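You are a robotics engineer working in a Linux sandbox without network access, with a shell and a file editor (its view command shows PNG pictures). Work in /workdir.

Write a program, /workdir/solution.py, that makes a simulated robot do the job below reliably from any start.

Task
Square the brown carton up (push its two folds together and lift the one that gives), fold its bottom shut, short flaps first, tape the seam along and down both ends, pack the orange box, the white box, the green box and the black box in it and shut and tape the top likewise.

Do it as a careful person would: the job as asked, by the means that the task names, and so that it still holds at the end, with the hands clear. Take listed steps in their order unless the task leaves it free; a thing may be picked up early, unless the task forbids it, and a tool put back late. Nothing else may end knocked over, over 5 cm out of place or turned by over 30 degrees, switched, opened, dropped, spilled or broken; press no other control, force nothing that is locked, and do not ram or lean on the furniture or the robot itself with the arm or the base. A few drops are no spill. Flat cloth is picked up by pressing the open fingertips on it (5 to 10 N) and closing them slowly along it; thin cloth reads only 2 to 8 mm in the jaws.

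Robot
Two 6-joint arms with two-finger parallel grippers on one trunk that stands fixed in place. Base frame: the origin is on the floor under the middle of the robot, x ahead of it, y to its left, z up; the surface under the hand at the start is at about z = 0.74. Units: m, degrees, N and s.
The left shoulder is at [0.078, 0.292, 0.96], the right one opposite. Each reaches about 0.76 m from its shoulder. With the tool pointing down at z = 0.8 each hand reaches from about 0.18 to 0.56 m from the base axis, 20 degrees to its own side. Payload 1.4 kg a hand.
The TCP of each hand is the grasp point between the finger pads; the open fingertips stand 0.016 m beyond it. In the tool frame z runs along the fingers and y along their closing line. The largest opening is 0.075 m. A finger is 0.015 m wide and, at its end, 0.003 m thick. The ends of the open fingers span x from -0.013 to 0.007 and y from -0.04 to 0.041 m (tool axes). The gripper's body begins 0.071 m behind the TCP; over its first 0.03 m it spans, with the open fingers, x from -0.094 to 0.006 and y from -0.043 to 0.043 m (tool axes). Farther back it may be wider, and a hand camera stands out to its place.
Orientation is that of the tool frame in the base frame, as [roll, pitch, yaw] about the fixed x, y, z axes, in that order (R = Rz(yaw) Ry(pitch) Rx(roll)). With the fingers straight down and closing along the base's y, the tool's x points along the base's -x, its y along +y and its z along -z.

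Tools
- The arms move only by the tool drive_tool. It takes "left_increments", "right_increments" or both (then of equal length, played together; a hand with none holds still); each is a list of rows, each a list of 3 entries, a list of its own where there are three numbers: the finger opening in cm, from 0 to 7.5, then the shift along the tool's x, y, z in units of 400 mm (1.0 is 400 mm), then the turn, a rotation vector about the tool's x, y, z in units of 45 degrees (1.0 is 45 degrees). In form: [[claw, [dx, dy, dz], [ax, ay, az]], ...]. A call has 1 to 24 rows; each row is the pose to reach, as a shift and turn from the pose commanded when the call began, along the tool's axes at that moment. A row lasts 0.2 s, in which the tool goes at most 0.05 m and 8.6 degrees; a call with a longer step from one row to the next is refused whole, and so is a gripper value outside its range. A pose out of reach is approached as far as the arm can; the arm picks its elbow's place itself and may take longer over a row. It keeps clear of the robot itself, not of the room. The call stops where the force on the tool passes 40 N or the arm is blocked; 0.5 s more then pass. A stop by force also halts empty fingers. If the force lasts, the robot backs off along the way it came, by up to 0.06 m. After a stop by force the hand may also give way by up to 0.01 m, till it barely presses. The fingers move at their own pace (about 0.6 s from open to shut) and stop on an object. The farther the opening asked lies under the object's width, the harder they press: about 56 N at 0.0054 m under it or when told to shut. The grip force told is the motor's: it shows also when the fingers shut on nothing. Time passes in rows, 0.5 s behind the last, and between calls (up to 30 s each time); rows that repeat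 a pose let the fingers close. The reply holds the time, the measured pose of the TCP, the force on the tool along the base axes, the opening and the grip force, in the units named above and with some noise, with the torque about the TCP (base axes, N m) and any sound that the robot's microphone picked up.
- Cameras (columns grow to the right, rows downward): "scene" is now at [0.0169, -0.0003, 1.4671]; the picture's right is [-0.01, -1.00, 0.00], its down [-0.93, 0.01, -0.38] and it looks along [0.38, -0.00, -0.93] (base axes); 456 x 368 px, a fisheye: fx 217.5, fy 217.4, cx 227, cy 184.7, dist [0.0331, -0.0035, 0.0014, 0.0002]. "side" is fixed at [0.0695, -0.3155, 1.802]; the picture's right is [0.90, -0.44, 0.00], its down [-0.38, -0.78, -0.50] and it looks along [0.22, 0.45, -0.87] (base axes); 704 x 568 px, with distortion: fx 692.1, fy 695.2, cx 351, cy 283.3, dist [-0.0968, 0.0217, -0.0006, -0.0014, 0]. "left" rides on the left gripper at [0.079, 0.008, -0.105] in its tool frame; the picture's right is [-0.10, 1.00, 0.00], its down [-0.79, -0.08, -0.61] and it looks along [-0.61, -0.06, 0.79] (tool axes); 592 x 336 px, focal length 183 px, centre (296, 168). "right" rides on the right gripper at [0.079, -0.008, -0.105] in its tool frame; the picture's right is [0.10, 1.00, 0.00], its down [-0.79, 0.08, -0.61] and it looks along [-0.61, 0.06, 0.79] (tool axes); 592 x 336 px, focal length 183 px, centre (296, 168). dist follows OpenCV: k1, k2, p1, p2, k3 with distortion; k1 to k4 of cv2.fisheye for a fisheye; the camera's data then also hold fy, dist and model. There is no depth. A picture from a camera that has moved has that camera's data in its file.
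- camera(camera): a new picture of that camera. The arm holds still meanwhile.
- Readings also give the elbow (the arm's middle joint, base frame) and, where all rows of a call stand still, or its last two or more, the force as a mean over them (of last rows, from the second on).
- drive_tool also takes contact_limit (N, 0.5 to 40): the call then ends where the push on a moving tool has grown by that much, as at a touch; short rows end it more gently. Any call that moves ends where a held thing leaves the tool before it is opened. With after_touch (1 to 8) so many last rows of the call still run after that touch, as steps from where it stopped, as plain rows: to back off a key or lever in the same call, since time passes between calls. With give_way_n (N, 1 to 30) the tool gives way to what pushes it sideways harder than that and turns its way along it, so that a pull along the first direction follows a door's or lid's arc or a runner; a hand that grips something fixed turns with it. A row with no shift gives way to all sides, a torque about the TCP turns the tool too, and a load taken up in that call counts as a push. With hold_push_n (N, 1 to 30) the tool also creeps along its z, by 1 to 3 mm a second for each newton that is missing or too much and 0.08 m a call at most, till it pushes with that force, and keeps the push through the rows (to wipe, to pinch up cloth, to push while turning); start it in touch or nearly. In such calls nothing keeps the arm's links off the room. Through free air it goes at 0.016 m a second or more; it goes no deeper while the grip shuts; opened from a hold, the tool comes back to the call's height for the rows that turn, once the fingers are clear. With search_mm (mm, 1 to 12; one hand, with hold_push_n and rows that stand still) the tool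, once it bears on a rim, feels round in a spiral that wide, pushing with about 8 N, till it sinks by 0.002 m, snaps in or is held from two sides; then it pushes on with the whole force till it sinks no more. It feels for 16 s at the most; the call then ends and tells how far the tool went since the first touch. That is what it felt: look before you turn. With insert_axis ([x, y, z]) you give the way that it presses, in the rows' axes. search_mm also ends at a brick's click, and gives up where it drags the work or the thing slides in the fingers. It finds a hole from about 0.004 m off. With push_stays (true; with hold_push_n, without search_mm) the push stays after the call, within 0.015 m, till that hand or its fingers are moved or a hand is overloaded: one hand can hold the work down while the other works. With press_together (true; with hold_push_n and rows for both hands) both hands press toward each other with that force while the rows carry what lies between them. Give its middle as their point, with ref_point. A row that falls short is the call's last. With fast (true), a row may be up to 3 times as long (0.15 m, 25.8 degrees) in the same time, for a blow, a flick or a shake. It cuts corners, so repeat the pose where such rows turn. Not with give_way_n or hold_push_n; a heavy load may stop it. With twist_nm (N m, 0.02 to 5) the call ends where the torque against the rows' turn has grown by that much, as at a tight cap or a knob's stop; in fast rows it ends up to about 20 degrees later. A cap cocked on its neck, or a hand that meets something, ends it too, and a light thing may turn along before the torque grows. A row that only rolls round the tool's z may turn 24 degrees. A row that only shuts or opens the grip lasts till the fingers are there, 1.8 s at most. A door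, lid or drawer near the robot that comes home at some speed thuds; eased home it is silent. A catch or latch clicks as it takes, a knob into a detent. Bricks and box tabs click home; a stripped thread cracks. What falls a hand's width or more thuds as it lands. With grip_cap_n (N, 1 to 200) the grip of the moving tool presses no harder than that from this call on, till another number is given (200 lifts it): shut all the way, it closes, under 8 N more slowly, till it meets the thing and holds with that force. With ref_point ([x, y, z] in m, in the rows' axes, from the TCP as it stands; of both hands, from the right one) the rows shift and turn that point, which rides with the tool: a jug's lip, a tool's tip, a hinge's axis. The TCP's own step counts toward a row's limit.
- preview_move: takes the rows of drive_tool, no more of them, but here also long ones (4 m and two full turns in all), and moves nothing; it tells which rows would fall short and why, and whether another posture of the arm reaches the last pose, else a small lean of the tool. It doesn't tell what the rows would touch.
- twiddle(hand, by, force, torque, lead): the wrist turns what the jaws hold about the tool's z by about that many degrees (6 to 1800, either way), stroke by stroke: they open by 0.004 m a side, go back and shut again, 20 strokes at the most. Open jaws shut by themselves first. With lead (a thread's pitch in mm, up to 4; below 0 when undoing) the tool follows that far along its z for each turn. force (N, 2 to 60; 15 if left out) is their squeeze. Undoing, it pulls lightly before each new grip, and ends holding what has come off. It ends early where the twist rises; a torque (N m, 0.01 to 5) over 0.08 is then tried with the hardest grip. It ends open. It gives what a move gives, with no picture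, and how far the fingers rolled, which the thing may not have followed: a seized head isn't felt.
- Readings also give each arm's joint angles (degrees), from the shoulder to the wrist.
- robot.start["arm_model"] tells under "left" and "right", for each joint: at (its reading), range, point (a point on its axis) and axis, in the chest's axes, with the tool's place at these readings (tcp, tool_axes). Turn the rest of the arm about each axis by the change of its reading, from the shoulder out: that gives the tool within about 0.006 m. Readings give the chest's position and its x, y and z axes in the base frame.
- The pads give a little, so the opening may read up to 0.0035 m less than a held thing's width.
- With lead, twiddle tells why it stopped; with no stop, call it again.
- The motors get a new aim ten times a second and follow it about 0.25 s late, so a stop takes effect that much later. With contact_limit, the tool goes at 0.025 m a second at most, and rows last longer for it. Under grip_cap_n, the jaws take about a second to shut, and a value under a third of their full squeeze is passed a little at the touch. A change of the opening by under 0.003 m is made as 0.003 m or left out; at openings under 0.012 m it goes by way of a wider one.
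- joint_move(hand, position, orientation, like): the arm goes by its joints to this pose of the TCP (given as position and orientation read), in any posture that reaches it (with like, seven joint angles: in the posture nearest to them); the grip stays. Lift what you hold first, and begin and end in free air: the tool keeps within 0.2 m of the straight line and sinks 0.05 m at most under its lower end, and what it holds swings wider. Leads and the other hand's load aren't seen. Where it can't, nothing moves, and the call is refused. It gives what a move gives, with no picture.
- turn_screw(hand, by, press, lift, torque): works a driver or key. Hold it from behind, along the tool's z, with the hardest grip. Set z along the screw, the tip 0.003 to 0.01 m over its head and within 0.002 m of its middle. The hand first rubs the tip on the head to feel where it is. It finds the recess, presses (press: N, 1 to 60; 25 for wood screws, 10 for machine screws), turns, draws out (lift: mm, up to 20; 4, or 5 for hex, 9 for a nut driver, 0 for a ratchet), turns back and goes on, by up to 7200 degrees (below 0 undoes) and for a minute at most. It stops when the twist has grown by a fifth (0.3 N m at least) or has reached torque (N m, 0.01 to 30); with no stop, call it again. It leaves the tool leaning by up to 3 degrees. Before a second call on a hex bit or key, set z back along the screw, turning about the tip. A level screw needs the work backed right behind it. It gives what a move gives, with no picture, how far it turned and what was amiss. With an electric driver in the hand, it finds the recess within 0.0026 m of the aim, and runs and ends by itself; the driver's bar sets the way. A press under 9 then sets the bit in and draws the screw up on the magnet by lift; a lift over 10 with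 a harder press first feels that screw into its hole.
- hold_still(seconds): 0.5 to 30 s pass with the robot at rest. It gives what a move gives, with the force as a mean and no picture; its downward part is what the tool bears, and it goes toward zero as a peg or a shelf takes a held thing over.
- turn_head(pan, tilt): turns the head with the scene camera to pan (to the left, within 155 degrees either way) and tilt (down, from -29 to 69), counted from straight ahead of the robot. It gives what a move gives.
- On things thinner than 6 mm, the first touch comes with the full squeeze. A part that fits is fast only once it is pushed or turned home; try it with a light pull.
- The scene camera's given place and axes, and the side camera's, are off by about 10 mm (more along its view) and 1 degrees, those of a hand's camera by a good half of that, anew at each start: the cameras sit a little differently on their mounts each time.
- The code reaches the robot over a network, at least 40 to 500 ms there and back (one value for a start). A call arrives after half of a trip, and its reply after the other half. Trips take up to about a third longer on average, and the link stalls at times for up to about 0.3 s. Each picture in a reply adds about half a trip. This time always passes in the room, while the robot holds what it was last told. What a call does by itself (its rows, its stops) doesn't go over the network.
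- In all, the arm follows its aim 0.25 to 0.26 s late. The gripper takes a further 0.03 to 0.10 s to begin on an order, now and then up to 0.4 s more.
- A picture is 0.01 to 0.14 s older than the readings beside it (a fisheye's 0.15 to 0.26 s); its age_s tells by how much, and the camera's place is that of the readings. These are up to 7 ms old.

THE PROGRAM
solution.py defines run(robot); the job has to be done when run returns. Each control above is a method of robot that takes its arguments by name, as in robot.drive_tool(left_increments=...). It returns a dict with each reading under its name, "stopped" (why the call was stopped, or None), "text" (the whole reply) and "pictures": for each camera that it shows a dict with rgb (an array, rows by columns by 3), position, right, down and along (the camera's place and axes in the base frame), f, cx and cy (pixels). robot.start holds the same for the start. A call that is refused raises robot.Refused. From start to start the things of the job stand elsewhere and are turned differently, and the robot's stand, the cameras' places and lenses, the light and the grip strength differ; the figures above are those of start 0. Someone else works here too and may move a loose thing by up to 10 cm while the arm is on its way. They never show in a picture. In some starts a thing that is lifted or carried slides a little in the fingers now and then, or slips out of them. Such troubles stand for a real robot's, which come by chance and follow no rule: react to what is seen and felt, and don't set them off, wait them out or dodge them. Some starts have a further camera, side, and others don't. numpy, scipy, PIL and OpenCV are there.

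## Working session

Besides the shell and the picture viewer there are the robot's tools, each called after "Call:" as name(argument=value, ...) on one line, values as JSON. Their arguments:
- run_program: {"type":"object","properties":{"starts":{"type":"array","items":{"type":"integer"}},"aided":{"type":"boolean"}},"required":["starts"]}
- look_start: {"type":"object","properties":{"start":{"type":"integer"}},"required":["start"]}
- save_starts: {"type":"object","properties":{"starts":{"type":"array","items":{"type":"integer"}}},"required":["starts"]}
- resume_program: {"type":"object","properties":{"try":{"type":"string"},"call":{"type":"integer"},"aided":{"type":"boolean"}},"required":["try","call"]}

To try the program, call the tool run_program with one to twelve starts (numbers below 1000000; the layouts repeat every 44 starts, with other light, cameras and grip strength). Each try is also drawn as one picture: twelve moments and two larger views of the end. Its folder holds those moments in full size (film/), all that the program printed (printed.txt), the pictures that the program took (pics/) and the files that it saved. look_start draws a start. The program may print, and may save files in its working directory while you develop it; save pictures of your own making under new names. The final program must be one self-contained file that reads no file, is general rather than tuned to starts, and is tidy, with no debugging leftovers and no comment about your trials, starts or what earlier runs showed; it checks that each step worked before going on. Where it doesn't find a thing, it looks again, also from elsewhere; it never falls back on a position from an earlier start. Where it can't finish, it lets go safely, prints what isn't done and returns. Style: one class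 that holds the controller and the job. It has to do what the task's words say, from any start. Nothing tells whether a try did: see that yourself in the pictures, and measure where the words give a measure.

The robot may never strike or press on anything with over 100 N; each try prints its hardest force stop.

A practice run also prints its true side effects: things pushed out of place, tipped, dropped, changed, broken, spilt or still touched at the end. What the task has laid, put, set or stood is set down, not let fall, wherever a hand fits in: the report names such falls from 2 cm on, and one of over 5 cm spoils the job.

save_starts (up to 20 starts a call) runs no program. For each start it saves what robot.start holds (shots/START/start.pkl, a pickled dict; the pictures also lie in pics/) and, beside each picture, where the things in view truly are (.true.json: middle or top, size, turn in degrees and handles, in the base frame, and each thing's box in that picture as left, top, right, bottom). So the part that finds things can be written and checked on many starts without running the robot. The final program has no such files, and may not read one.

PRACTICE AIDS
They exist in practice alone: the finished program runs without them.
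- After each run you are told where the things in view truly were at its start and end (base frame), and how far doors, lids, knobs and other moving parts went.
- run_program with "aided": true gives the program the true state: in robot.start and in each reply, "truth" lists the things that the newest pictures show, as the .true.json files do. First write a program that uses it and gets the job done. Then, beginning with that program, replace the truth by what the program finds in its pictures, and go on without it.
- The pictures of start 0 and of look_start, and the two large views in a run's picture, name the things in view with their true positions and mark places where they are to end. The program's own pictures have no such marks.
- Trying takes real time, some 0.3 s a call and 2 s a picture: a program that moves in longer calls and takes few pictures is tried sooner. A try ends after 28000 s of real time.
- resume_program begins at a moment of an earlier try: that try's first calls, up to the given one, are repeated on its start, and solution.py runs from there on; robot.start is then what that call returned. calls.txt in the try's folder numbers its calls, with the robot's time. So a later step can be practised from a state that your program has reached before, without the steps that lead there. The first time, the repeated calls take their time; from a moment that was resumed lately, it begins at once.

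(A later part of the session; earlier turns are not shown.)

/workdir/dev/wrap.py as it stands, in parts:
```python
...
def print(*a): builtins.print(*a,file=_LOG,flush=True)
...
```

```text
truly, at the end (base frame, m): brown carton middle [0.349, -0.013, 0.787], turned 24.0 degrees; orange box middle [0.321, -0.091, 0.764], turned 116.0 degrees; brown carton inside top [0.376, -0.074, 0.748], turned 24.0 degrees; white box middle [0.382, -0.071, 0.76], turned -68.0 degrees; green box middle [0.315, -0.086, 0.798], turned 124.0 degrees; black box middle [0.369, -0.063, 0.794], turned 110.0 degrees; roll hub middle [0.39, 0.455, 0.756], turned -90.0 degrees; clamp disc middle [0.4, 0.595, 0.747], turned -90.0 degrees; guard film roll middle [0.39, 0.735, 0.755], turned -90.0 degrees; white guide roller middle [0.505, 0.435, 0.762], turned -90.0 degrees
truly, parts that move: brown carton left bottom flap turns from 90 (shut) to 0 (open) degrees: 0 at the start, 0 to 167.5 on the way, 89.7 at the end; brown carton left wall turns from 90 (shut) to 0 (open) degrees: 2 at the start, 2 to 135 on the way, 87.3 at the end; brown carton back bottom flap turns from 90 (shut) to 0 (open) degrees: 0 at the start, -20.1 to 90.6 on the way, 90 at the end; brown carton front bottom flap turns from 90 (shut) to 0 (open) degrees: 0 at the start, -0.5 to 90.6 on the way, 90 at the end; brown carton back wall turns from 90 (shut) to 0 (open) degrees: 178 at the start, 45 to 178 on the way, 92.7 at the end; brown carton left top flap turns from 90 (shut) to 0 (open) degrees: 0 at the start, 0 to 104.3 on the way, 89.9 at the end; brown carton front top flap turns from 90 (shut) to 0 (open) degrees: 0 at the start, -1 to 90.8 on the way, 90.2 at the end; brown carton back top flap turns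 from 90 (shut) to 0 (open) degrees: 0 at the start, 0 to 90.4 on the way, 90.3 at the end

start 312: the program ran to its end; ended at 1203 s after 668 calls; force stops 0; side effects: none; picture: runs/093_start312/film.png
truly, at the start (base frame, m): orange box middle [0.459, -0.033, 0.757], turned -56.0 degrees; brown carton inside top [0.257, 0.195, 0.808], turned -78.0 degrees; white box middle [0.563, -0.037, 0.757], turned 119.0 degrees; green box middle [0.549, 0.167, 0.757], turned 134.0 degrees; black box middle [0.57, 0.298, 0.757], turned 37.0 degrees; brown carton left top flap middle [0.363, 0.249, 0.748], turned to 0.0 degrees (shut 90.0, open 0.0); brown carton left wall middle [0.29, 0.233, 0.748], turned to 2.0 degrees (shut 90.0, open 0.0); red tape gun middle [0.329, 0.432, 0.769], turned 6.0 degrees; brown carton front top flap middle [0.373, 0.22, 0.742], turned to 0.0 degrees (shut 90.0, open 0.0); brown carton left bottom flap middle [0.216, 0.218, 0.748], turned to 0.0 degrees (shut 90.0, open 0.0); brown carton front bottom flap middle [0.219, 0.187, 0.742], turned to 0.0 degrees (shut 90.0, open 0.0); blue case middle [0.5, -0.222, 0.761], turned -90.0 degrees; brown carton back top flap middle [0.4, 0.093, 0.75], turned to 0.0 degrees (shut 90.0, open 0.0); brown carton back wall middle [0.323, 0.077, 0.75], turned to 178.0 degrees (shut 90.0, open 0.0); brown carton back bottom flap middle [0.246, 0.06, 0.75], turned to 0.0 degrees (shut 90.0, open 0.0); white guide roller middle [0.355, 0.585, 0.762], turned -90.0 degrees
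truly, at the end (base frame, m): brown carton middle [0.349, 0.02, 0.787], turned 23.0 degrees; orange box middle [0.325, -0.078, 0.764], turned 113.0 degrees; brown carton inside top [0.375, -0.042, 0.748], turned 23.0 degrees; white box middle [0.39, -0.055, 0.76], turned -68.0 degrees; green box middle [0.317, -0.078, 0.798], turned -66.0 degrees; black box middle [0.378, -0.056, 0.794], turned 111.0 degrees; roll hub middle [0.24, 0.605, 0.756], turned -90.0 degrees; red tape gun middle [0.322, 0.43, 0.769], turned 8.0 degrees; white guide roller middle [0.355, 0.585, 0.762], turned -90.0 degrees; clamp disc middle [0.25, 0.745, 0.747], turned -90.0 degrees; black guide roller middle [0.42, 0.585, 0.762], turned -90.0 degrees; red end cap middle [0.49, 0.585, 0.747], turned 90.0 degrees
truly, parts that move: brown carton left top flap turns from 90 (shut) to 0 (open) degrees: 0 at the start, -0.1 to 104.1 on the way, 89.8 at the end; brown carton left wall turns from 90 (shut) to 0 (open) degrees: 2 at the start, 2 to 135.1 on the way, 87.4 at the end; brown carton front top flap turns from 90 (shut) to 0 (open) degrees: 0 at the start, -0.5 to 90.8 on the way, 90.1 at the end; brown carton left bottom flap turns from 90 (shut) to 0 (open) degrees: 0 at the start, 0 to 168 on the way, 89.6 at the end; brown carton front bottom flap turns from 90 (shut) to 0 (open) degrees: 0 at the start, 0 to 90.7 on the way, 90 at the end; brown carton back top flap turns from 90 (shut) to 0 (open) degrees: 0 at the start, -1.3 to 90.4 on the way, 89.3 at the end; brown carton back wall turns from 90 (shut) to 0 (open) degrees: 178 at the start, 45 to 178 on the way, 92.6 at the end; brown carton back bottom flap turns from 90 (shut) to 0 (open) degrees: 0 at the start, -22.3 to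 90.2 on the way, 90 at the end

start 308: the program ran to its end; ended at 1142 s after 643 calls; force stops 0; side effects: none; picture: runs/093_start308/film.png
truly, at the start (base frame, m): orange box middle [0.312, -0.105, 0.757], turned -161.0 degrees; brown carton inside top [0.213, 0.156, 0.808], turned -80.0 degrees; white box middle [0.494, 0.079, 0.757], turned -22.0 degrees; green box middle [0.468, -0.028, 0.757], turned 59.0 degrees; black box middle [0.493, 0.218, 0.757], turned -96.0 degrees; red tape gun middle [0.367, 0.376, 0.769], turned 1.0 degrees; brown carton back wall middle [0.275, 0.035, 0.75], turned to 178.0 degrees (shut 90.0, open 0.0); brown carton back bottom flap middle [0.197, 0.022, 0.75], turned to 0.0 degrees (shut 90.0, open 0.0); brown carton left top flap middle [0.321, 0.206, 0.748], turned to 0.0 degrees (shut 90.0, open 0.0); brown carton back top flap middle [0.353, 0.049, 0.75], turned to 0.0 degrees (shut 90.0, open 0.0); brown carton front top flap middle [0.33, 0.177, 0.742], turned to 0.0 degrees (shut 90.0, open 0.0); brown carton left wall middle [0.247, 0.193, 0.748], turned to 2.0 degrees (shut 90.0, open 0.0); white guide roller middle [0.355, 0.535, 0.762], turned -90.0 degrees; black guide roller middle [0.42, 0.535, 0.762], turned -90.0 degrees; brown carton left bottom flap middle [0.173, 0.18, 0.748], turned to 0.0 degrees (shut 90.0, open 0.0); brown carton front bottom flap middle [0.175, 0.149, 0.742], turned to 0.0 degrees (shut 90.0, open 0.0)
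truly, at the end (base frame, m): brown carton middle [0.355, 0.02, 0.787], turned 26.0 degrees; orange box middle [0.327, -0.074, 0.764], turned -64.0 degrees; brown carton inside top [0.385, -0.039, 0.748], turned 26.0 degrees; white box middle [0.389, -0.044, 0.76], turned 115.0 degrees; green box middle [0.324, -0.073, 0.798], turned 117.0 degrees; black box middle [0.38, -0.051, 0.794], turned -66.0 degrees; roll hub middle [0.24, 0.555, 0.756], turned -90.0 degrees; white guide roller middle [0.355, 0.535, 0.762], turned -90.0 degrees; clamp disc middle [0.25, 0.695, 0.747], turned -90.0 degrees; black guide roller middle [0.42, 0.535, 0.762], turned -90.0 degrees; red tape gun middle [0.371, 0.374, 0.769], turned -1.0 degrees; guard film roll middle [0.24, 0.835, 0.755], turned -90.0 degrees; red end cap middle [0.49, 0.535, 0.747], turned 90.0 degrees
truly, parts that move: brown carton back wall turns from 90 (shut) to 0 (open) degrees: 178 at the start, 45 to 178 on the way, 91.4 at the end; brown carton back bottom flap turns from 90 (shut) to 0 (open) degrees: 0 at the start, -20.8 to 90.7 on the way, 90 at the end; brown carton left top flap turns from 90 (shut) to 0 (open) degrees: 0 at the start, 0 to 104.1 on the way, 89.8 at the end; brown carton back top flap turns from 90 (shut) to 0 (open) degrees: 0 at the start, -0.8 to 89.8 on the way, 88.8 at the end; brown carton front top flap turns from 90 (shut) to 0 (open) degrees: 0 at the start, 0 to 91.1 on the way, 90.1 at the end; brown carton left wall turns from 90 (shut) to 0 (open) degrees: 2 at the start, 2 to 135.1 on the way, 88.6 at the end; brown carton left bottom flap turns from 90 (shut) to 0 (open) degrees: 0 at the start, 0 to 167.1 on the way, 89.7 at the end; brown carton front bottom flap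 turns from 90 (shut) to 0 (open) degrees: 0 at the start, 0 to 90.8 on the way, 90 at the end

start 309: the program ran to its end; ended at 1221 s after 686 calls; force stops 0; side effects: none; picture: runs/093_start309/film.png
truly, at the start (base frame, m): orange box middle [0.474, -0.158, 0.757], turned 171.0 degrees; brown carton inside top [0.294, 0.043, 0.808], turned -108.0 degrees; white box middle [0.522, -0.072, 0.757], turned 25.0 degrees; green box middle [0.589, 0.079, 0.757], turned -113.0 degrees; black box middle [0.509, 0.188, 0.757], turned -154.0 degrees; brown carton left bottom flap middle [0.27, 0.083, 0.748], turned to 0.0 degrees (shut 90.0, open 0.0); brown carton left wall middle [0.341, 0.06, 0.748], turned to 2.0 degrees (shut 90.0, open 0.0); brown carton front bottom flap middle [0.257, 0.055, 0.742], turned to 0.0 degrees (shut 90.0, open 0.0); brown carton left top flap middle [0.412, 0.037, 0.748], turned to 0.0 degrees (shut 90.0, open 0.0); brown carton front top flap middle [0.407, 0.007, 0.742], turned to 0.0 degrees (shut 90.0, open 0.0); brown carton back bottom flap middle [0.217, -0.069, 0.75], turned to 0.0 degrees (shut 90.0, open 0.0); brown carton back wall middle [0.292, -0.093, 0.75], turned to 178.0 degrees (shut 90.0, open 0.0); red tape gun middle [0.411, 0.339, 0.769], turned 12.0 degrees; brown carton back top flap middle [0.368, -0.116, 0.75], turned to 0.0 degrees (shut 90.0, open 0.0); brown carton right wall middle [0.283, -0.121, 0.744], turned to 2.0 degrees (shut 90.0, open 0.0); brown carton right top flap middle [0.355, -0.144, 0.744], turned to -0.0 degrees (shut 90.0, open 0.0)
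truly, at the end (base frame, m): brown carton middle [0.348, 0.016, 0.787], turned 23.0 degrees; orange box middle [0.323, -0.079, 0.764], turned -66.0 degrees; brown carton inside top [0.374, -0.046, 0.748], turned 23.0 degrees; white box middle [0.386, -0.054, 0.76], turned 113.0 degrees; green box middle [0.314, -0.08, 0.798], turned -65.0 degrees; black box middle [0.375, -0.057, 0.794], turned -68.0 degrees; roll hub middle [0.29, 0.505, 0.756], turned -90.0 degrees; clamp disc middle [0.3, 0.645, 0.747], turned -90.0 degrees; white guide roller middle [0.405, 0.485, 0.762], turned -90.0 degrees; black guide roller middle [0.47, 0.485, 0.762], turned -90.0 degrees; red tape gun middle [0.421, 0.337, 0.769], turned 9.0 degrees; guard film roll middle [0.29, 0.785, 0.755], turned -90.0 degrees; red end cap middle [0.54, 0.485, 0.747], turned 90.0 degrees
truly, parts that move: brown carton left bottom flap turns from 90 (shut) to 0 (open) degrees: 0 at the start, 0 to 168.4 on the way, 89.7 at the end; brown carton left wall turns from 90 (shut) to 0 (open) degrees: 2 at the start, 2 to 135.1 on the way, 87.8 at the end; brown carton front bottom flap turns from 90 (shut) to 0 (open) degrees: 0 at the start, 0 to 90.7 on the way, 90 at the end; brown carton left top flap turns from 90 (shut) to 0 (open) degrees: 0 at the start, 0 to 104.4 on the way, 89.9 at the end; brown carton front top flap turns from 90 (shut) to 0 (open) degrees: 0 at the start, -1.2 to 90.9 on the way, 90.2 at the end; brown carton back bottom flap turns from 90 (shut) to 0 (open) degrees: 0 at the start, -28 to 90.6 on the way, 90 at the end; brown carton back wall turns from 90 (shut) to 0 (open) degrees: 178 at the start, 45 to 178 on the way, 92.2 at the end; brown carton back top flap turns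 from 90 (shut) to 0 (open) degrees: 0 at the start, -0.4 to 90.4 on the way, 90.3 at the end

start 310: the program ran to its end; ended at 1123 s after 658 calls; force stops 0; side effects: none; picture: runs/093_start310/film.png
truly, at the start (base frame, m): brown carton middle [0.313, 0.199, 0.742], turned -83.0 degrees; orange box middle [0.466, -0.05, 0.757], turned 125.0 degrees; brown carton inside top [0.274, 0.194, 0.808], turned -83.0 degrees; white box middle [0.593, 0.025, 0.757], turned -21.0 degrees; green box middle [0.513, 0.125, 0.757], turned -16.0 degrees; black box middle [0.572, 0.213, 0.757], turned -100.0 degrees; red tape gun middle [0.391, 0.434, 0.769], turned 12.0 degrees; brown carton left top flap middle [0.384, 0.238, 0.748], turned to 0.0 degrees (shut 90.0, open 0.0); brown carton left wall middle [0.31, 0.229, 0.748], turned to 2.0 degrees (shut 90.0, open 0.0); brown carton front top flap middle [0.392, 0.209, 0.742], turned to 0.0 degrees (shut 90.0, open 0.0); brown carton left bottom flap middle [0.235, 0.22, 0.748], turned to 0.0 degrees (shut 90.0, open 0.0); white guide roller middle [0.405, 0.585, 0.762], turned -90.0 degrees; brown carton front bottom flap middle [0.235, 0.189, 0.742], turned to 0.0 degrees (shut 90.0, open 0.0); black guide roller middle [0.47, 0.585, 0.762], turned -90.0 degrees; roll hub middle [0.29, 0.605, 0.756], turned -90.0 degrees; red end cap middle [0.54, 0.585, 0.747], turned 90.0 degrees
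truly, at the end (base frame, m): brown carton middle [0.359, 0.024, 0.787], turned 29.0 degrees; orange box middle [0.349, -0.077, 0.764], turned -61.0 degrees; brown carton inside top [0.391, -0.034, 0.748], turned 29.0 degrees; white box middle [0.405, -0.041, 0.762], turned 118.0 degrees; green box middle [0.338, -0.076, 0.798], turned 120.0 degrees; black box middle [0.395, -0.045, 0.795], turned -62.0 degrees; roll hub middle [0.29, 0.605, 0.756], turned -90.0 degrees; white guide roller middle [0.405, 0.585, 0.762], turned -90.0 degrees; red tape gun middle [0.391, 0.43, 0.769], turned 10.0 degrees; clamp disc middle [0.3, 0.745, 0.747], turned -90.0 degrees; black guide roller middle [0.47, 0.585, 0.762], turned -90.0 degrees
truly, parts that move: brown carton left top flap turns from 90 (shut) to 0 (open) degrees: 0 at the start, 0 to 103.8 on the way, 89.8 at the end; brown carton left wall turns from 90 (shut) to 0 (open) degrees: 2 at the start, 2 to 135 on the way, 87.1 at the end; brown carton front top flap turns from 90 (shut) to 0 (open) degrees: 0 at the start, -0.6 to 90.8 on the way, 90.1 at the end; brown carton left bottom flap turns from 90 (shut) to 0 (open) degrees: 0 at the start, 0 to 166.7 on the way, 89.6 at the end; brown carton front bottom flap turns from 90 (shut) to 0 (open) degrees: 0 at the start, 0 to 90.6 on the way, 90 at the end; brown carton back wall turns from 90 (shut) to 0 (open) degrees: 178 at the start, 45 to 178 on the way, 92.9 at the end; brown carton back top flap turns from 90 (shut) to 0 (open) degrees: 0 at the start, -1.9 to 90.4 on the way, 88.4 at the end; brown carton back bottom flap turns from 90 (shut) to 0 (open) degrees: 0 at the start, -29.3 to 90.5 on the way, 90 at the end

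start 313: the program ran to its end; ended at 1155 s after 666 calls; force stops 0; side effects: none; picture: runs/093_start313/film.png
truly, at the start (base frame, m): orange box middle [0.668, -0.043, 0.757], turned 109.0 degrees; brown carton inside top [0.326, 0.1, 0.808], turned -74.0 degrees; white box middle [0.57, -0.054, 0.757], turned -52.0 degrees; green box middle [0.508, -0.161, 0.757], turned 179.0 degrees; black box middle [0.672, 0.17, 0.757], turned -83.0 degrees; brown carton left bottom flap middle [0.283, 0.119, 0.748], turned to 0.0 degrees (shut 90.0, open 0.0); brown carton left wall middle [0.356, 0.139, 0.748], turned to 2.0 degrees (shut 90.0, open 0.0); brown carton front bottom flap middle [0.288, 0.089, 0.742], turned to 0.0 degrees (shut 90.0, open 0.0); brown carton left top flap middle [0.428, 0.159, 0.748], turned to 0.0 degrees (shut 90.0, open 0.0); brown carton front top flap middle [0.44, 0.131, 0.742], turned to 0.0 degrees (shut 90.0, open 0.0); brown carton back bottom flap middle [0.323, -0.036, 0.75], turned to 0.0 degrees (shut 90.0, open 0.0); brown carton back wall middle [0.399, -0.015, 0.75], turned to 178.0 degrees (shut 90.0, open 0.0); brown carton right bottom flap middle [0.335, -0.064, 0.744], turned to -0.0 degrees (shut 90.0, open 0.0); brown carton right wall middle [0.407, -0.044, 0.744], turned to 2.0 degrees (shut 90.0, open 0.0); brown carton back top flap middle [0.475, 0.006, 0.75], turned to 0.0 degrees (shut 90.0, open 0.0); red tape gun middle [0.488, 0.336, 0.769], turned 10.0 degrees
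truly, at the end (base frame, m): brown carton middle [0.343, 0.01, 0.787], turned 26.0 degrees; orange box middle [0.324, -0.091, 0.764], turned 117.0 degrees; brown carton inside top [0.371, -0.05, 0.748], turned 26.0 degrees; white box middle [0.385, -0.059, 0.76], turned 115.0 degrees; green box middle [0.314, -0.086, 0.798], turned -63.0 degrees; black box middle [0.374, -0.059, 0.794], turned 115.0 degrees; roll hub middle [0.34, 0.505, 0.756], turned -90.0 degrees; clamp disc middle [0.35, 0.645, 0.747], turned -90.0 degrees; white guide roller middle [0.455, 0.485, 0.762], turned -90.0 degrees; guard film roll middle [0.34, 0.785, 0.755], turned -90.0 degrees; black guide roller middle [0.52, 0.485, 0.762], turned -90.0 degrees
truly, parts that move: brown carton left bottom flap turns from 90 (shut) to 0 (open) degrees: 0 at the start, 0 to 165.9 on the way, 89.7 at the end; brown carton left wall turns from 90 (shut) to 0 (open) degrees: 2 at the start, 2 to 135 on the way, 87.4 at the end; brown carton front bottom flap turns from 90 (shut) to 0 (open) degrees: 0 at the start, 0 to 90.6 on the way, 90 at the end; brown carton left top flap turns from 90 (shut) to 0 (open) degrees: 0 at the start, 0 to 104.2 on the way, 89.9 at the end; brown carton front top flap turns from 90 (shut) to 0 (open) degrees: 0 at the start, 0 to 90.8 on the way, 90.2 at the end; brown carton back bottom flap turns from 90 (shut) to 0 (open) degrees: 0 at the start, -24.4 to 90.5 on the way, 90 at the end; brown carton back wall turns from 90 (shut) to 0 (open) degrees: 178 at the start, 45 to 178 on the way, 92.6 at the end; brown carton right bottom flap turns from 90 (shut) to 0 (open) degrees: -0 at the start, -0 to 163.7 on the way, 92.6 at the end

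start 317: the program ran to its end; ended at 1060 s after 622 calls; force stops 0; side effects: none; picture: runs/093_start317/film.png
truly, at the start (base frame, m): orange box middle [0.668, -0.144, 0.757], turned -100.0 degrees; brown carton inside top [0.348, 0.037, 0.808], turned -105.0 degrees; white box middle [0.539, -0.099, 0.757], turned -124.0 degrees; green box middle [0.67, 0.104, 0.757], turned 160.0 degrees; black box middle [0.608, 0.01, 0.757], turned -100.0 degrees; brown carton left bottom flap middle [0.321, 0.075, 0.748], turned to 0.0 degrees (shut 90.0, open 0.0); brown carton left wall middle [0.394, 0.056, 0.748], turned to 2.0 degrees (shut 90.0, open 0.0); brown carton front bottom flap middle [0.31, 0.047, 0.742], turned to 0.0 degrees (shut 90.0, open 0.0); red tape gun middle [0.454, 0.295, 0.769], turned 12.0 degrees; brown carton left top flap middle [0.466, 0.037, 0.748], turned to 0.0 degrees (shut 90.0, open 0.0); brown carton front top flap middle [0.463, 0.007, 0.742], turned to 0.0 degrees (shut 90.0, open 0.0); brown carton back bottom flap middle [0.277, -0.079, 0.75], turned to 0.0 degrees (shut 90.0, open 0.0); brown carton back wall middle [0.354, -0.099, 0.75], turned to 178.0 degrees (shut 90.0, open 0.0); white guide roller middle [0.455, 0.435, 0.762], turned -90.0 degrees; brown carton right bottom flap middle [0.274, -0.109, 0.744], turned to -0.0 degrees (shut 90.0, open 0.0); brown carton back top flap middle [0.43, -0.119, 0.75], turned to 0.0 degrees (shut 90.0, open 0.0)
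truly, at the end (base frame, m): brown carton middle [0.349, -0.006, 0.787], turned 20.0 degrees; orange box middle [0.321, -0.104, 0.764], turned -67.0 degrees; brown carton inside top [0.372, -0.068, 0.748], turned 20.0 degrees; white box middle [0.383, -0.075, 0.76], turned -70.0 degrees; green box middle [0.312, -0.102, 0.798], turned -68.0 degrees; black box middle [0.373, -0.079, 0.794], turned -70.0 degrees; roll hub middle [0.34, 0.455, 0.756], turned -90.0 degrees; clamp disc middle [0.35, 0.595, 0.747], turned -90.0 degrees; guard film roll middle [0.34, 0.735, 0.755], turned -90.0 degrees; white guide roller middle [0.455, 0.435, 0.762], turned -90.0 degrees
truly, parts that move: brown carton left bottom flap turns from 90 (shut) to 0 (open) degrees: 0 at the start, 0 to 167.1 on the way, 89.7 at the end; brown carton left wall turns from 90 (shut) to 0 (open) degrees: 2 at the start, 2 to 135.1 on the way, 87.9 at the end; brown carton front bottom flap turns from 90 (shut) to 0 (open) degrees: 0 at the start, -1.5 to 90.7 on the way, 90 at the end; brown carton left top flap turns from 90 (shut) to 0 (open) degrees: 0 at the start, 0 to 104.2 on the way, 89.9 at the end; brown carton front top flap turns from 90 (shut) to 0 (open) degrees: 0 at the start, 0 to 91 on the way, 90.2 at the end; brown carton back bottom flap turns from 90 (shut) to 0 (open) degrees: 0 at the start, -29.9 to 90.6 on the way, 90 at the end; brown carton back wall turns from 90 (shut) to 0 (open) degrees: 178 at the start, 45 to 178 on the way, 92.1 at the end; brown carton right bottom flap turns from 90 (shut) to 0 (open) degrees: -0 at the start, -0 to 164.8 on the way, 93.3 at the end

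start 325: the program ran to its end; ended at 1314 s after 613 calls; force stops 0; side effects: none; picture: runs/093_start325/film.png
truly, at the start (base frame, m): orange box middle [0.485, -0.088, 0.757], turned 107.0 degrees; brown carton inside top [0.315, 0.185, 0.808], turned -90.0 degrees; white box middle [0.516, 0.022, 0.757], turned 34.0 degrees; green box middle [0.566, 0.118, 0.757], turned 23.0 degrees; black box middle [0.617, 0.224, 0.757], turned -173.0 degrees; brown carton left wall middle [0.355, 0.215, 0.748], turned to 2.0 degrees (shut 90.0, open 0.0); brown carton left bottom flap middle [0.28, 0.215, 0.748], turned to 0.0 degrees (shut 90.0, open 0.0); brown carton front bottom flap middle [0.276, 0.185, 0.742], turned to 0.0 degrees (shut 90.0, open 0.0); brown carton back bottom flap middle [0.276, 0.055, 0.75], turned to 0.0 degrees (shut 90.0, open 0.0); brown carton left top flap middle [0.43, 0.215, 0.748], turned to 0.0 degrees (shut 90.0, open 0.0); brown carton front top flap middle [0.434, 0.185, 0.742], turned to 0.0 degrees (shut 90.0, open 0.0); brown carton back wall middle [0.355, 0.055, 0.75], turned to 178.0 degrees (shut 90.0, open 0.0); red tape gun middle [0.409, 0.379, 0.769], turned 10.0 degrees; brown carton back top flap middle [0.434, 0.055, 0.75], turned to 0.0 degrees (shut 90.0, open 0.0); white guide roller middle [0.405, 0.535, 0.762], turned -90.0 degrees; black guide roller middle [0.47, 0.535, 0.762], turned -90.0 degrees
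truly, at the end (base frame, m): brown carton middle [0.355, 0.018, 0.787], turned 23.0 degrees; orange box middle [0.328, -0.073, 0.764], turned -65.0 degrees; white box middle [0.39, -0.047, 0.762], turned 112.0 degrees; green box middle [0.32, -0.076, 0.798], turned 115.0 degrees; black box middle [0.379, -0.052, 0.795], turned -68.0 degrees; roll hub middle [0.29, 0.555, 0.756], turned -90.0 degrees; white guide roller middle [0.405, 0.535, 0.762], turned -90.0 degrees; clamp disc middle [0.3, 0.695, 0.747], turned -90.0 degrees; red tape gun middle [0.413, 0.379, 0.769], turned 9.0 degrees; black guide roller middle [0.47, 0.535, 0.762], turned -90.0 degrees; guard film roll middle [0.29, 0.835, 0.755], turned -90.0 degrees
truly, parts that move: brown carton left wall turns from 90 (shut) to 0 (open) degrees: 2 at the start, 2 to 135 on the way, 88.2 at the end; brown carton left bottom flap turns from 90 (shut) to 0 (open) degrees: 0 at the start, 0 to 167 on the way, 89.7 at the end; brown carton front bottom flap turns from 90 (shut) to 0 (open) degrees: 0 at the start, 0 to 90.8 on the way, 90 at the end; brown carton back bottom flap turns from 90 (shut) to 0 (open) degrees: 0 at the start, -29.5 to 90.7 on the way, 90 at the end; brown carton left top flap turns from 90 (shut) to 0 (open) degrees: 0 at the start, 0 to 104.2 on the way, 89.9 at the end; brown carton front top flap turns from 90 (shut) to 0 (open) degrees: 0 at the start, -1.2 to 91 on the way, 90.2 at the end; brown carton back wall turns from 90 (shut) to 0 (open) degrees: 178 at the start, 45 to 178 on the way, 91.8 at the end; brown carton back top flap turns from 90 (shut) to 0 (open) degrees: 0 at the start, -0.2 to 90.4 on the way, 90.3 at the end

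start 307: the program ran to its end; ended at 1100 s after 642 calls; force stops 0; side effects: none; picture: runs/093_start307/film.png
truly, at the start (base frame, m): orange box middle [0.543, -0.115, 0.757], turned 76.0 degrees; brown carton inside top [0.362, 0.131, 0.808], turned -99.0 degrees; white box middle [0.601, 0.03, 0.757], turned -85.0 degrees; green box middle [0.595, 0.137, 0.757], turned -58.0 degrees; black box middle [0.589, 0.245, 0.757], turned 175.0 degrees; brown carton left bottom flap middle [0.332, 0.166, 0.748], turned to 0.0 degrees (shut 90.0, open 0.0); brown carton front bottom flap middle [0.323, 0.137, 0.742], turned to 0.0 degrees (shut 90.0, open 0.0); brown carton left wall middle [0.406, 0.154, 0.748], turned to 2.0 degrees (shut 90.0, open 0.0); red tape gun middle [0.409, 0.379, 0.769], turned 10.0 degrees; brown carton left top flap middle [0.48, 0.143, 0.748], turned to 0.0 degrees (shut 90.0, open 0.0); brown carton front top flap middle [0.479, 0.112, 0.742], turned to 0.0 degrees (shut 90.0, open 0.0); brown carton back bottom flap middle [0.303, 0.008, 0.75], turned to 0.0 degrees (shut 90.0, open 0.0); brown carton back wall middle [0.381, -0.004, 0.75], turned to 178.0 degrees (shut 90.0, open 0.0); brown carton right bottom flap middle [0.302, -0.022, 0.744], turned to -0.0 degrees (shut 90.0, open 0.0); blue case middle [0.55, -0.272, 0.761], turned -90.0 degrees; brown carton right wall middle [0.376, -0.034, 0.744], turned to 2.0 degrees (shut 90.0, open 0.0)
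truly, at the end (base frame, m): brown carton middle [0.352, 0.017, 0.787], turned 23.0 degrees; orange box middle [0.327, -0.08, 0.764], turned 116.0 degrees; brown carton inside top [0.379, -0.045, 0.748], turned 23.0 degrees; white box middle [0.39, -0.053, 0.76], turned 113.0 degrees; green box middle [0.319, -0.08, 0.798], turned 115.0 degrees; black box middle [0.38, -0.055, 0.794], turned -67.0 degrees; roll hub middle [0.29, 0.555, 0.756], turned -90.0 degrees; white guide roller middle [0.405, 0.535, 0.762], turned -90.0 degrees; clamp disc middle [0.3, 0.695, 0.747], turned -90.0 degrees; red tape gun middle [0.41, 0.377, 0.769], turned 11.0 degrees; black guide roller middle [0.47, 0.535, 0.762], turned -90.0 degrees; guard film roll middle [0.29, 0.835, 0.755], turned -90.0 degrees
truly, parts that move: brown carton left bottom flap turns from 90 (shut) to 0 (open) degrees: 0 at the start, 0 to 166.3 on the way, 89.7 at the end; brown carton front bottom flap turns from 90 (shut) to 0 (open) degrees: 0 at the start, -1.4 to 90.7 on the way, 90 at the end; brown carton left wall turns from 90 (shut) to 0 (open) degrees: 2 at the start, 2 to 135 on the way, 88.8 at the end; brown carton left top flap turns from 90 (shut) to 0 (open) degrees: 0 at the start, 0 to 104.3 on the way, 89.8 at the end; brown carton front top flap turns from 90 (shut) to 0 (open) degrees: 0 at the start, -0.7 to 91.2 on the way, 90.1 at the end; brown carton back bottom flap turns from 90 (shut) to 0 (open) degrees: 0 at the start, -29.3 to 90 on the way, 90 at the end; brown carton back wall turns from 90 (shut) to 0 (open) degrees: 178 at the start, 45 to 178 on the way, 91.2 at the end; brown carton right bottom flap turns from 90 (shut) to 0 (open) degrees: -0 at the start, -0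 to 165.3 on the way, 93.7 at the end
```

```bash
cd /workdir; ls runs | grep ^093; for s in 321 341 330; do echo == $s; grep -a -i "fail\|stopped\|out of reach\|Traceback" runs/093_start$s/log.txt | grep -av "changed by as much" | cut -c1-220 | head -20; done
```

```text
093_start307
093_start308
093_start309
093_start310
093_start312
093_start313
093_start317
093_start321
093_start325
093_start330
093_start341
093_start342
== 321
#406 STOPPED stopped in row 6 (right hand): the held thing left the tool; the commanded pose is now the measured one
#406 FAILED green | stopped in row 6 (right hand): the held thing left the tool; the commanded pose is now the | play<play<move<stow_box<stow_box<load_box<pack_box
#433 right hand out of reach,  row 9 (row 9: the arm would meet the robot's body; short by 0.016 m and 2.0 degrees)
#435 right hand out of reach,  row 1 (row 1: the arm would meet the robot's body; short by 0.005 m and 0.0 degrees)
#435 FAILED green | right hand out of reach, approached as far as the arm can | play<play<move<lower<move_box<line_boxes_up<bring_back<bring_back<pack_box
#439 right hand out of reach,  row 1 (row 1: the arm would meet the robot's body; short by 0.005 m and 0.0 degrees)
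#442 right hand out of reach,  row 1 (row 1: the arm would meet the robot's body; short by 0.021 m and 1.0 degrees)
== 341
#54 STOPPED stopped in row 3 (right hand): the force on the tool passed its limit at 41 N (the readings are from after the
#56 STOPPED stopped in row 3 (right hand): the force on the tool passed its limit at 45 N (the readings are from after the
#56 FAILED lined | stopped in row 3 (right hand): the force on the tool passed its limit at 45 N (the reading | play<play<move<lower<move_box<line_boxes_up
#57 STOPPED stopped in row 3 (right hand): the force on the tool passed its limit at 42 N (the readings are from after the
#317 STOPPED stopped in row 4 (left hand): the held thing left the tool; the commanded pose is now the measured one
#317 FAILED tape1 | stopped in row 4 (left hand): the held thing left the tool; the commanded pose is now the  | play<play<move<carry_gun<tape_seam
#327 right hand out of reach,  row 2 (row 2: joint 4 at its end (1 is at the shoulder); short by 0.018 m and 6.0 degrees)
== 330
#394 STOPPED stopped in row 16 (right hand): the held thing left the tool; the commanded pose is now the measured one
#394 FAILED orange | stopped in row 16 (right hand): the held thing left the tool; the commanded pose is now th | play<play<move<stow_box<stow_box<load_box<pack_box
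#419 STOPPED stopped in row 3 (right hand): the held thing left the tool; the commanded pose is now the measured one
#640 FAILED tape2 | the roller left the seam | draw<draw<draw_on_lid<start_tape<start_tape<tape_seam
```

```bash
cd /workdir; cat dev/bh.py; grep -a -n "^MARK\|mark" runs/093_start321/log.txt | head -40
```

```text
# bh.py run start from to colour : box history
import sys,json,glob,numpy as np
d=glob.glob('/workdir/runs/%03d_start%s'%(int(sys.argv[1]),sys.argv[2]))[0]
for l in open(d+'/calls.jsonl'):
    x=json.loads(l); r=x['r']
    if not int(sys.argv[3])<=x['n']<=int(sys.argv[4]): continue
    T={t['name']:t for t in r.get('truth',[])} if r.get('truth') else {}
    c=T.get(sys.argv[5],{})
    f=lambda h:'%s%s F%s w%.0f'%(h[0],np.round(r[h+'_position'],3).tolist(),np.round(r.get(h+'_mean force',r[h+'_contact_force'])).astype(int).tolist(),r[h+'_grip_width']*1000) if h+'_position' in r and (len(sys.argv)<7 or h[0] in sys.argv[6]) else ''
    print(x['n'],x['name'][:5],f('left'),f('right'),c.get('centre',''),c.get('yaw',''),c.get('tilt',''))
```

```bash
cd /workdir; python3 dev/bh.py 93 321 0 900 "blue case" r | awk '{k=$(NF-4) $(NF-3) $(NF-2) $(NF-1) $NF; if (k!=p) print; p=k}' | cut -c1-170 | head -40; python3 - <<'E'
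import json
for l in open('/workdir/runs/093_start321/calls.jsonl'):
    x=json.loads(l); r=x['r']
    if r.get('truth'):
        print([ (t['name'],t.get('centre')) for t in r['truth']]); break
E
```

```text
1 turn_  r[0.311, -0.123, 0.974] F[1, -1, 0] w75 [0.5, -0.272, 0.761] -90.0 0
2 drive  r[0.164, -0.519, 1.016] F[0, 0, 2] w75   
[('orange box', [0.604, -0.107, 0.757]), ('brown carton inside', None), ('white box', [0.488, 0.014, 0.757]), ('green box', [0.418, -0.096, 0.757]), ('black box', [0.541, 0.121, 0.757]), ('brown carton left bottom flap', [0.275, 0.171, 0.748]), ('brown carton left wall', [0.338, 0.131, 0.748]), ('brown carton front bottom flap', [0.255, 0.148, 0.742]), ('brown carton back top flap', [0.32, -0.046, 0.75]), ('brown carton left top flap', [0.401, 0.091, 0.748]), ('brown carton front top flap', [0.389, 0.064, 0.742]), ('brown carton back wall', [0.253, -0.004, 0.75]), ('red tape gun', [0.435, 0.371, 0.769]), ('brown carton back bottom flap', [0.186, 0.038, 0.75]), ('blue case', [0.5, -0.272, 0.761]), ('white guide roller', [0.355, 0.535, 0.762])]awk: cmd. line:1: (FILENAME=- FNR=3) fatal: attempt to access field -2
Traceback (most recent call last):
  File "/workdir/dev/bh.py", line 10, in <module>
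    print(x['n'],x['name'][:5],f('left'),f('right'),c.get('centre',''),c.get('yaw',''),c.get('tilt',''))
    ~~~~~^^^^^^^^^^^^^^^^^^^^^^^^^^^^^^^^^^^^^^^^^^^^^^^^^^^^^^^^^^^^^^^^^^^^^^^^^^^^^^^^^^^^^^^^^^^^^^^
BrokenPipeError: [Errno 32] Broken pipe
```

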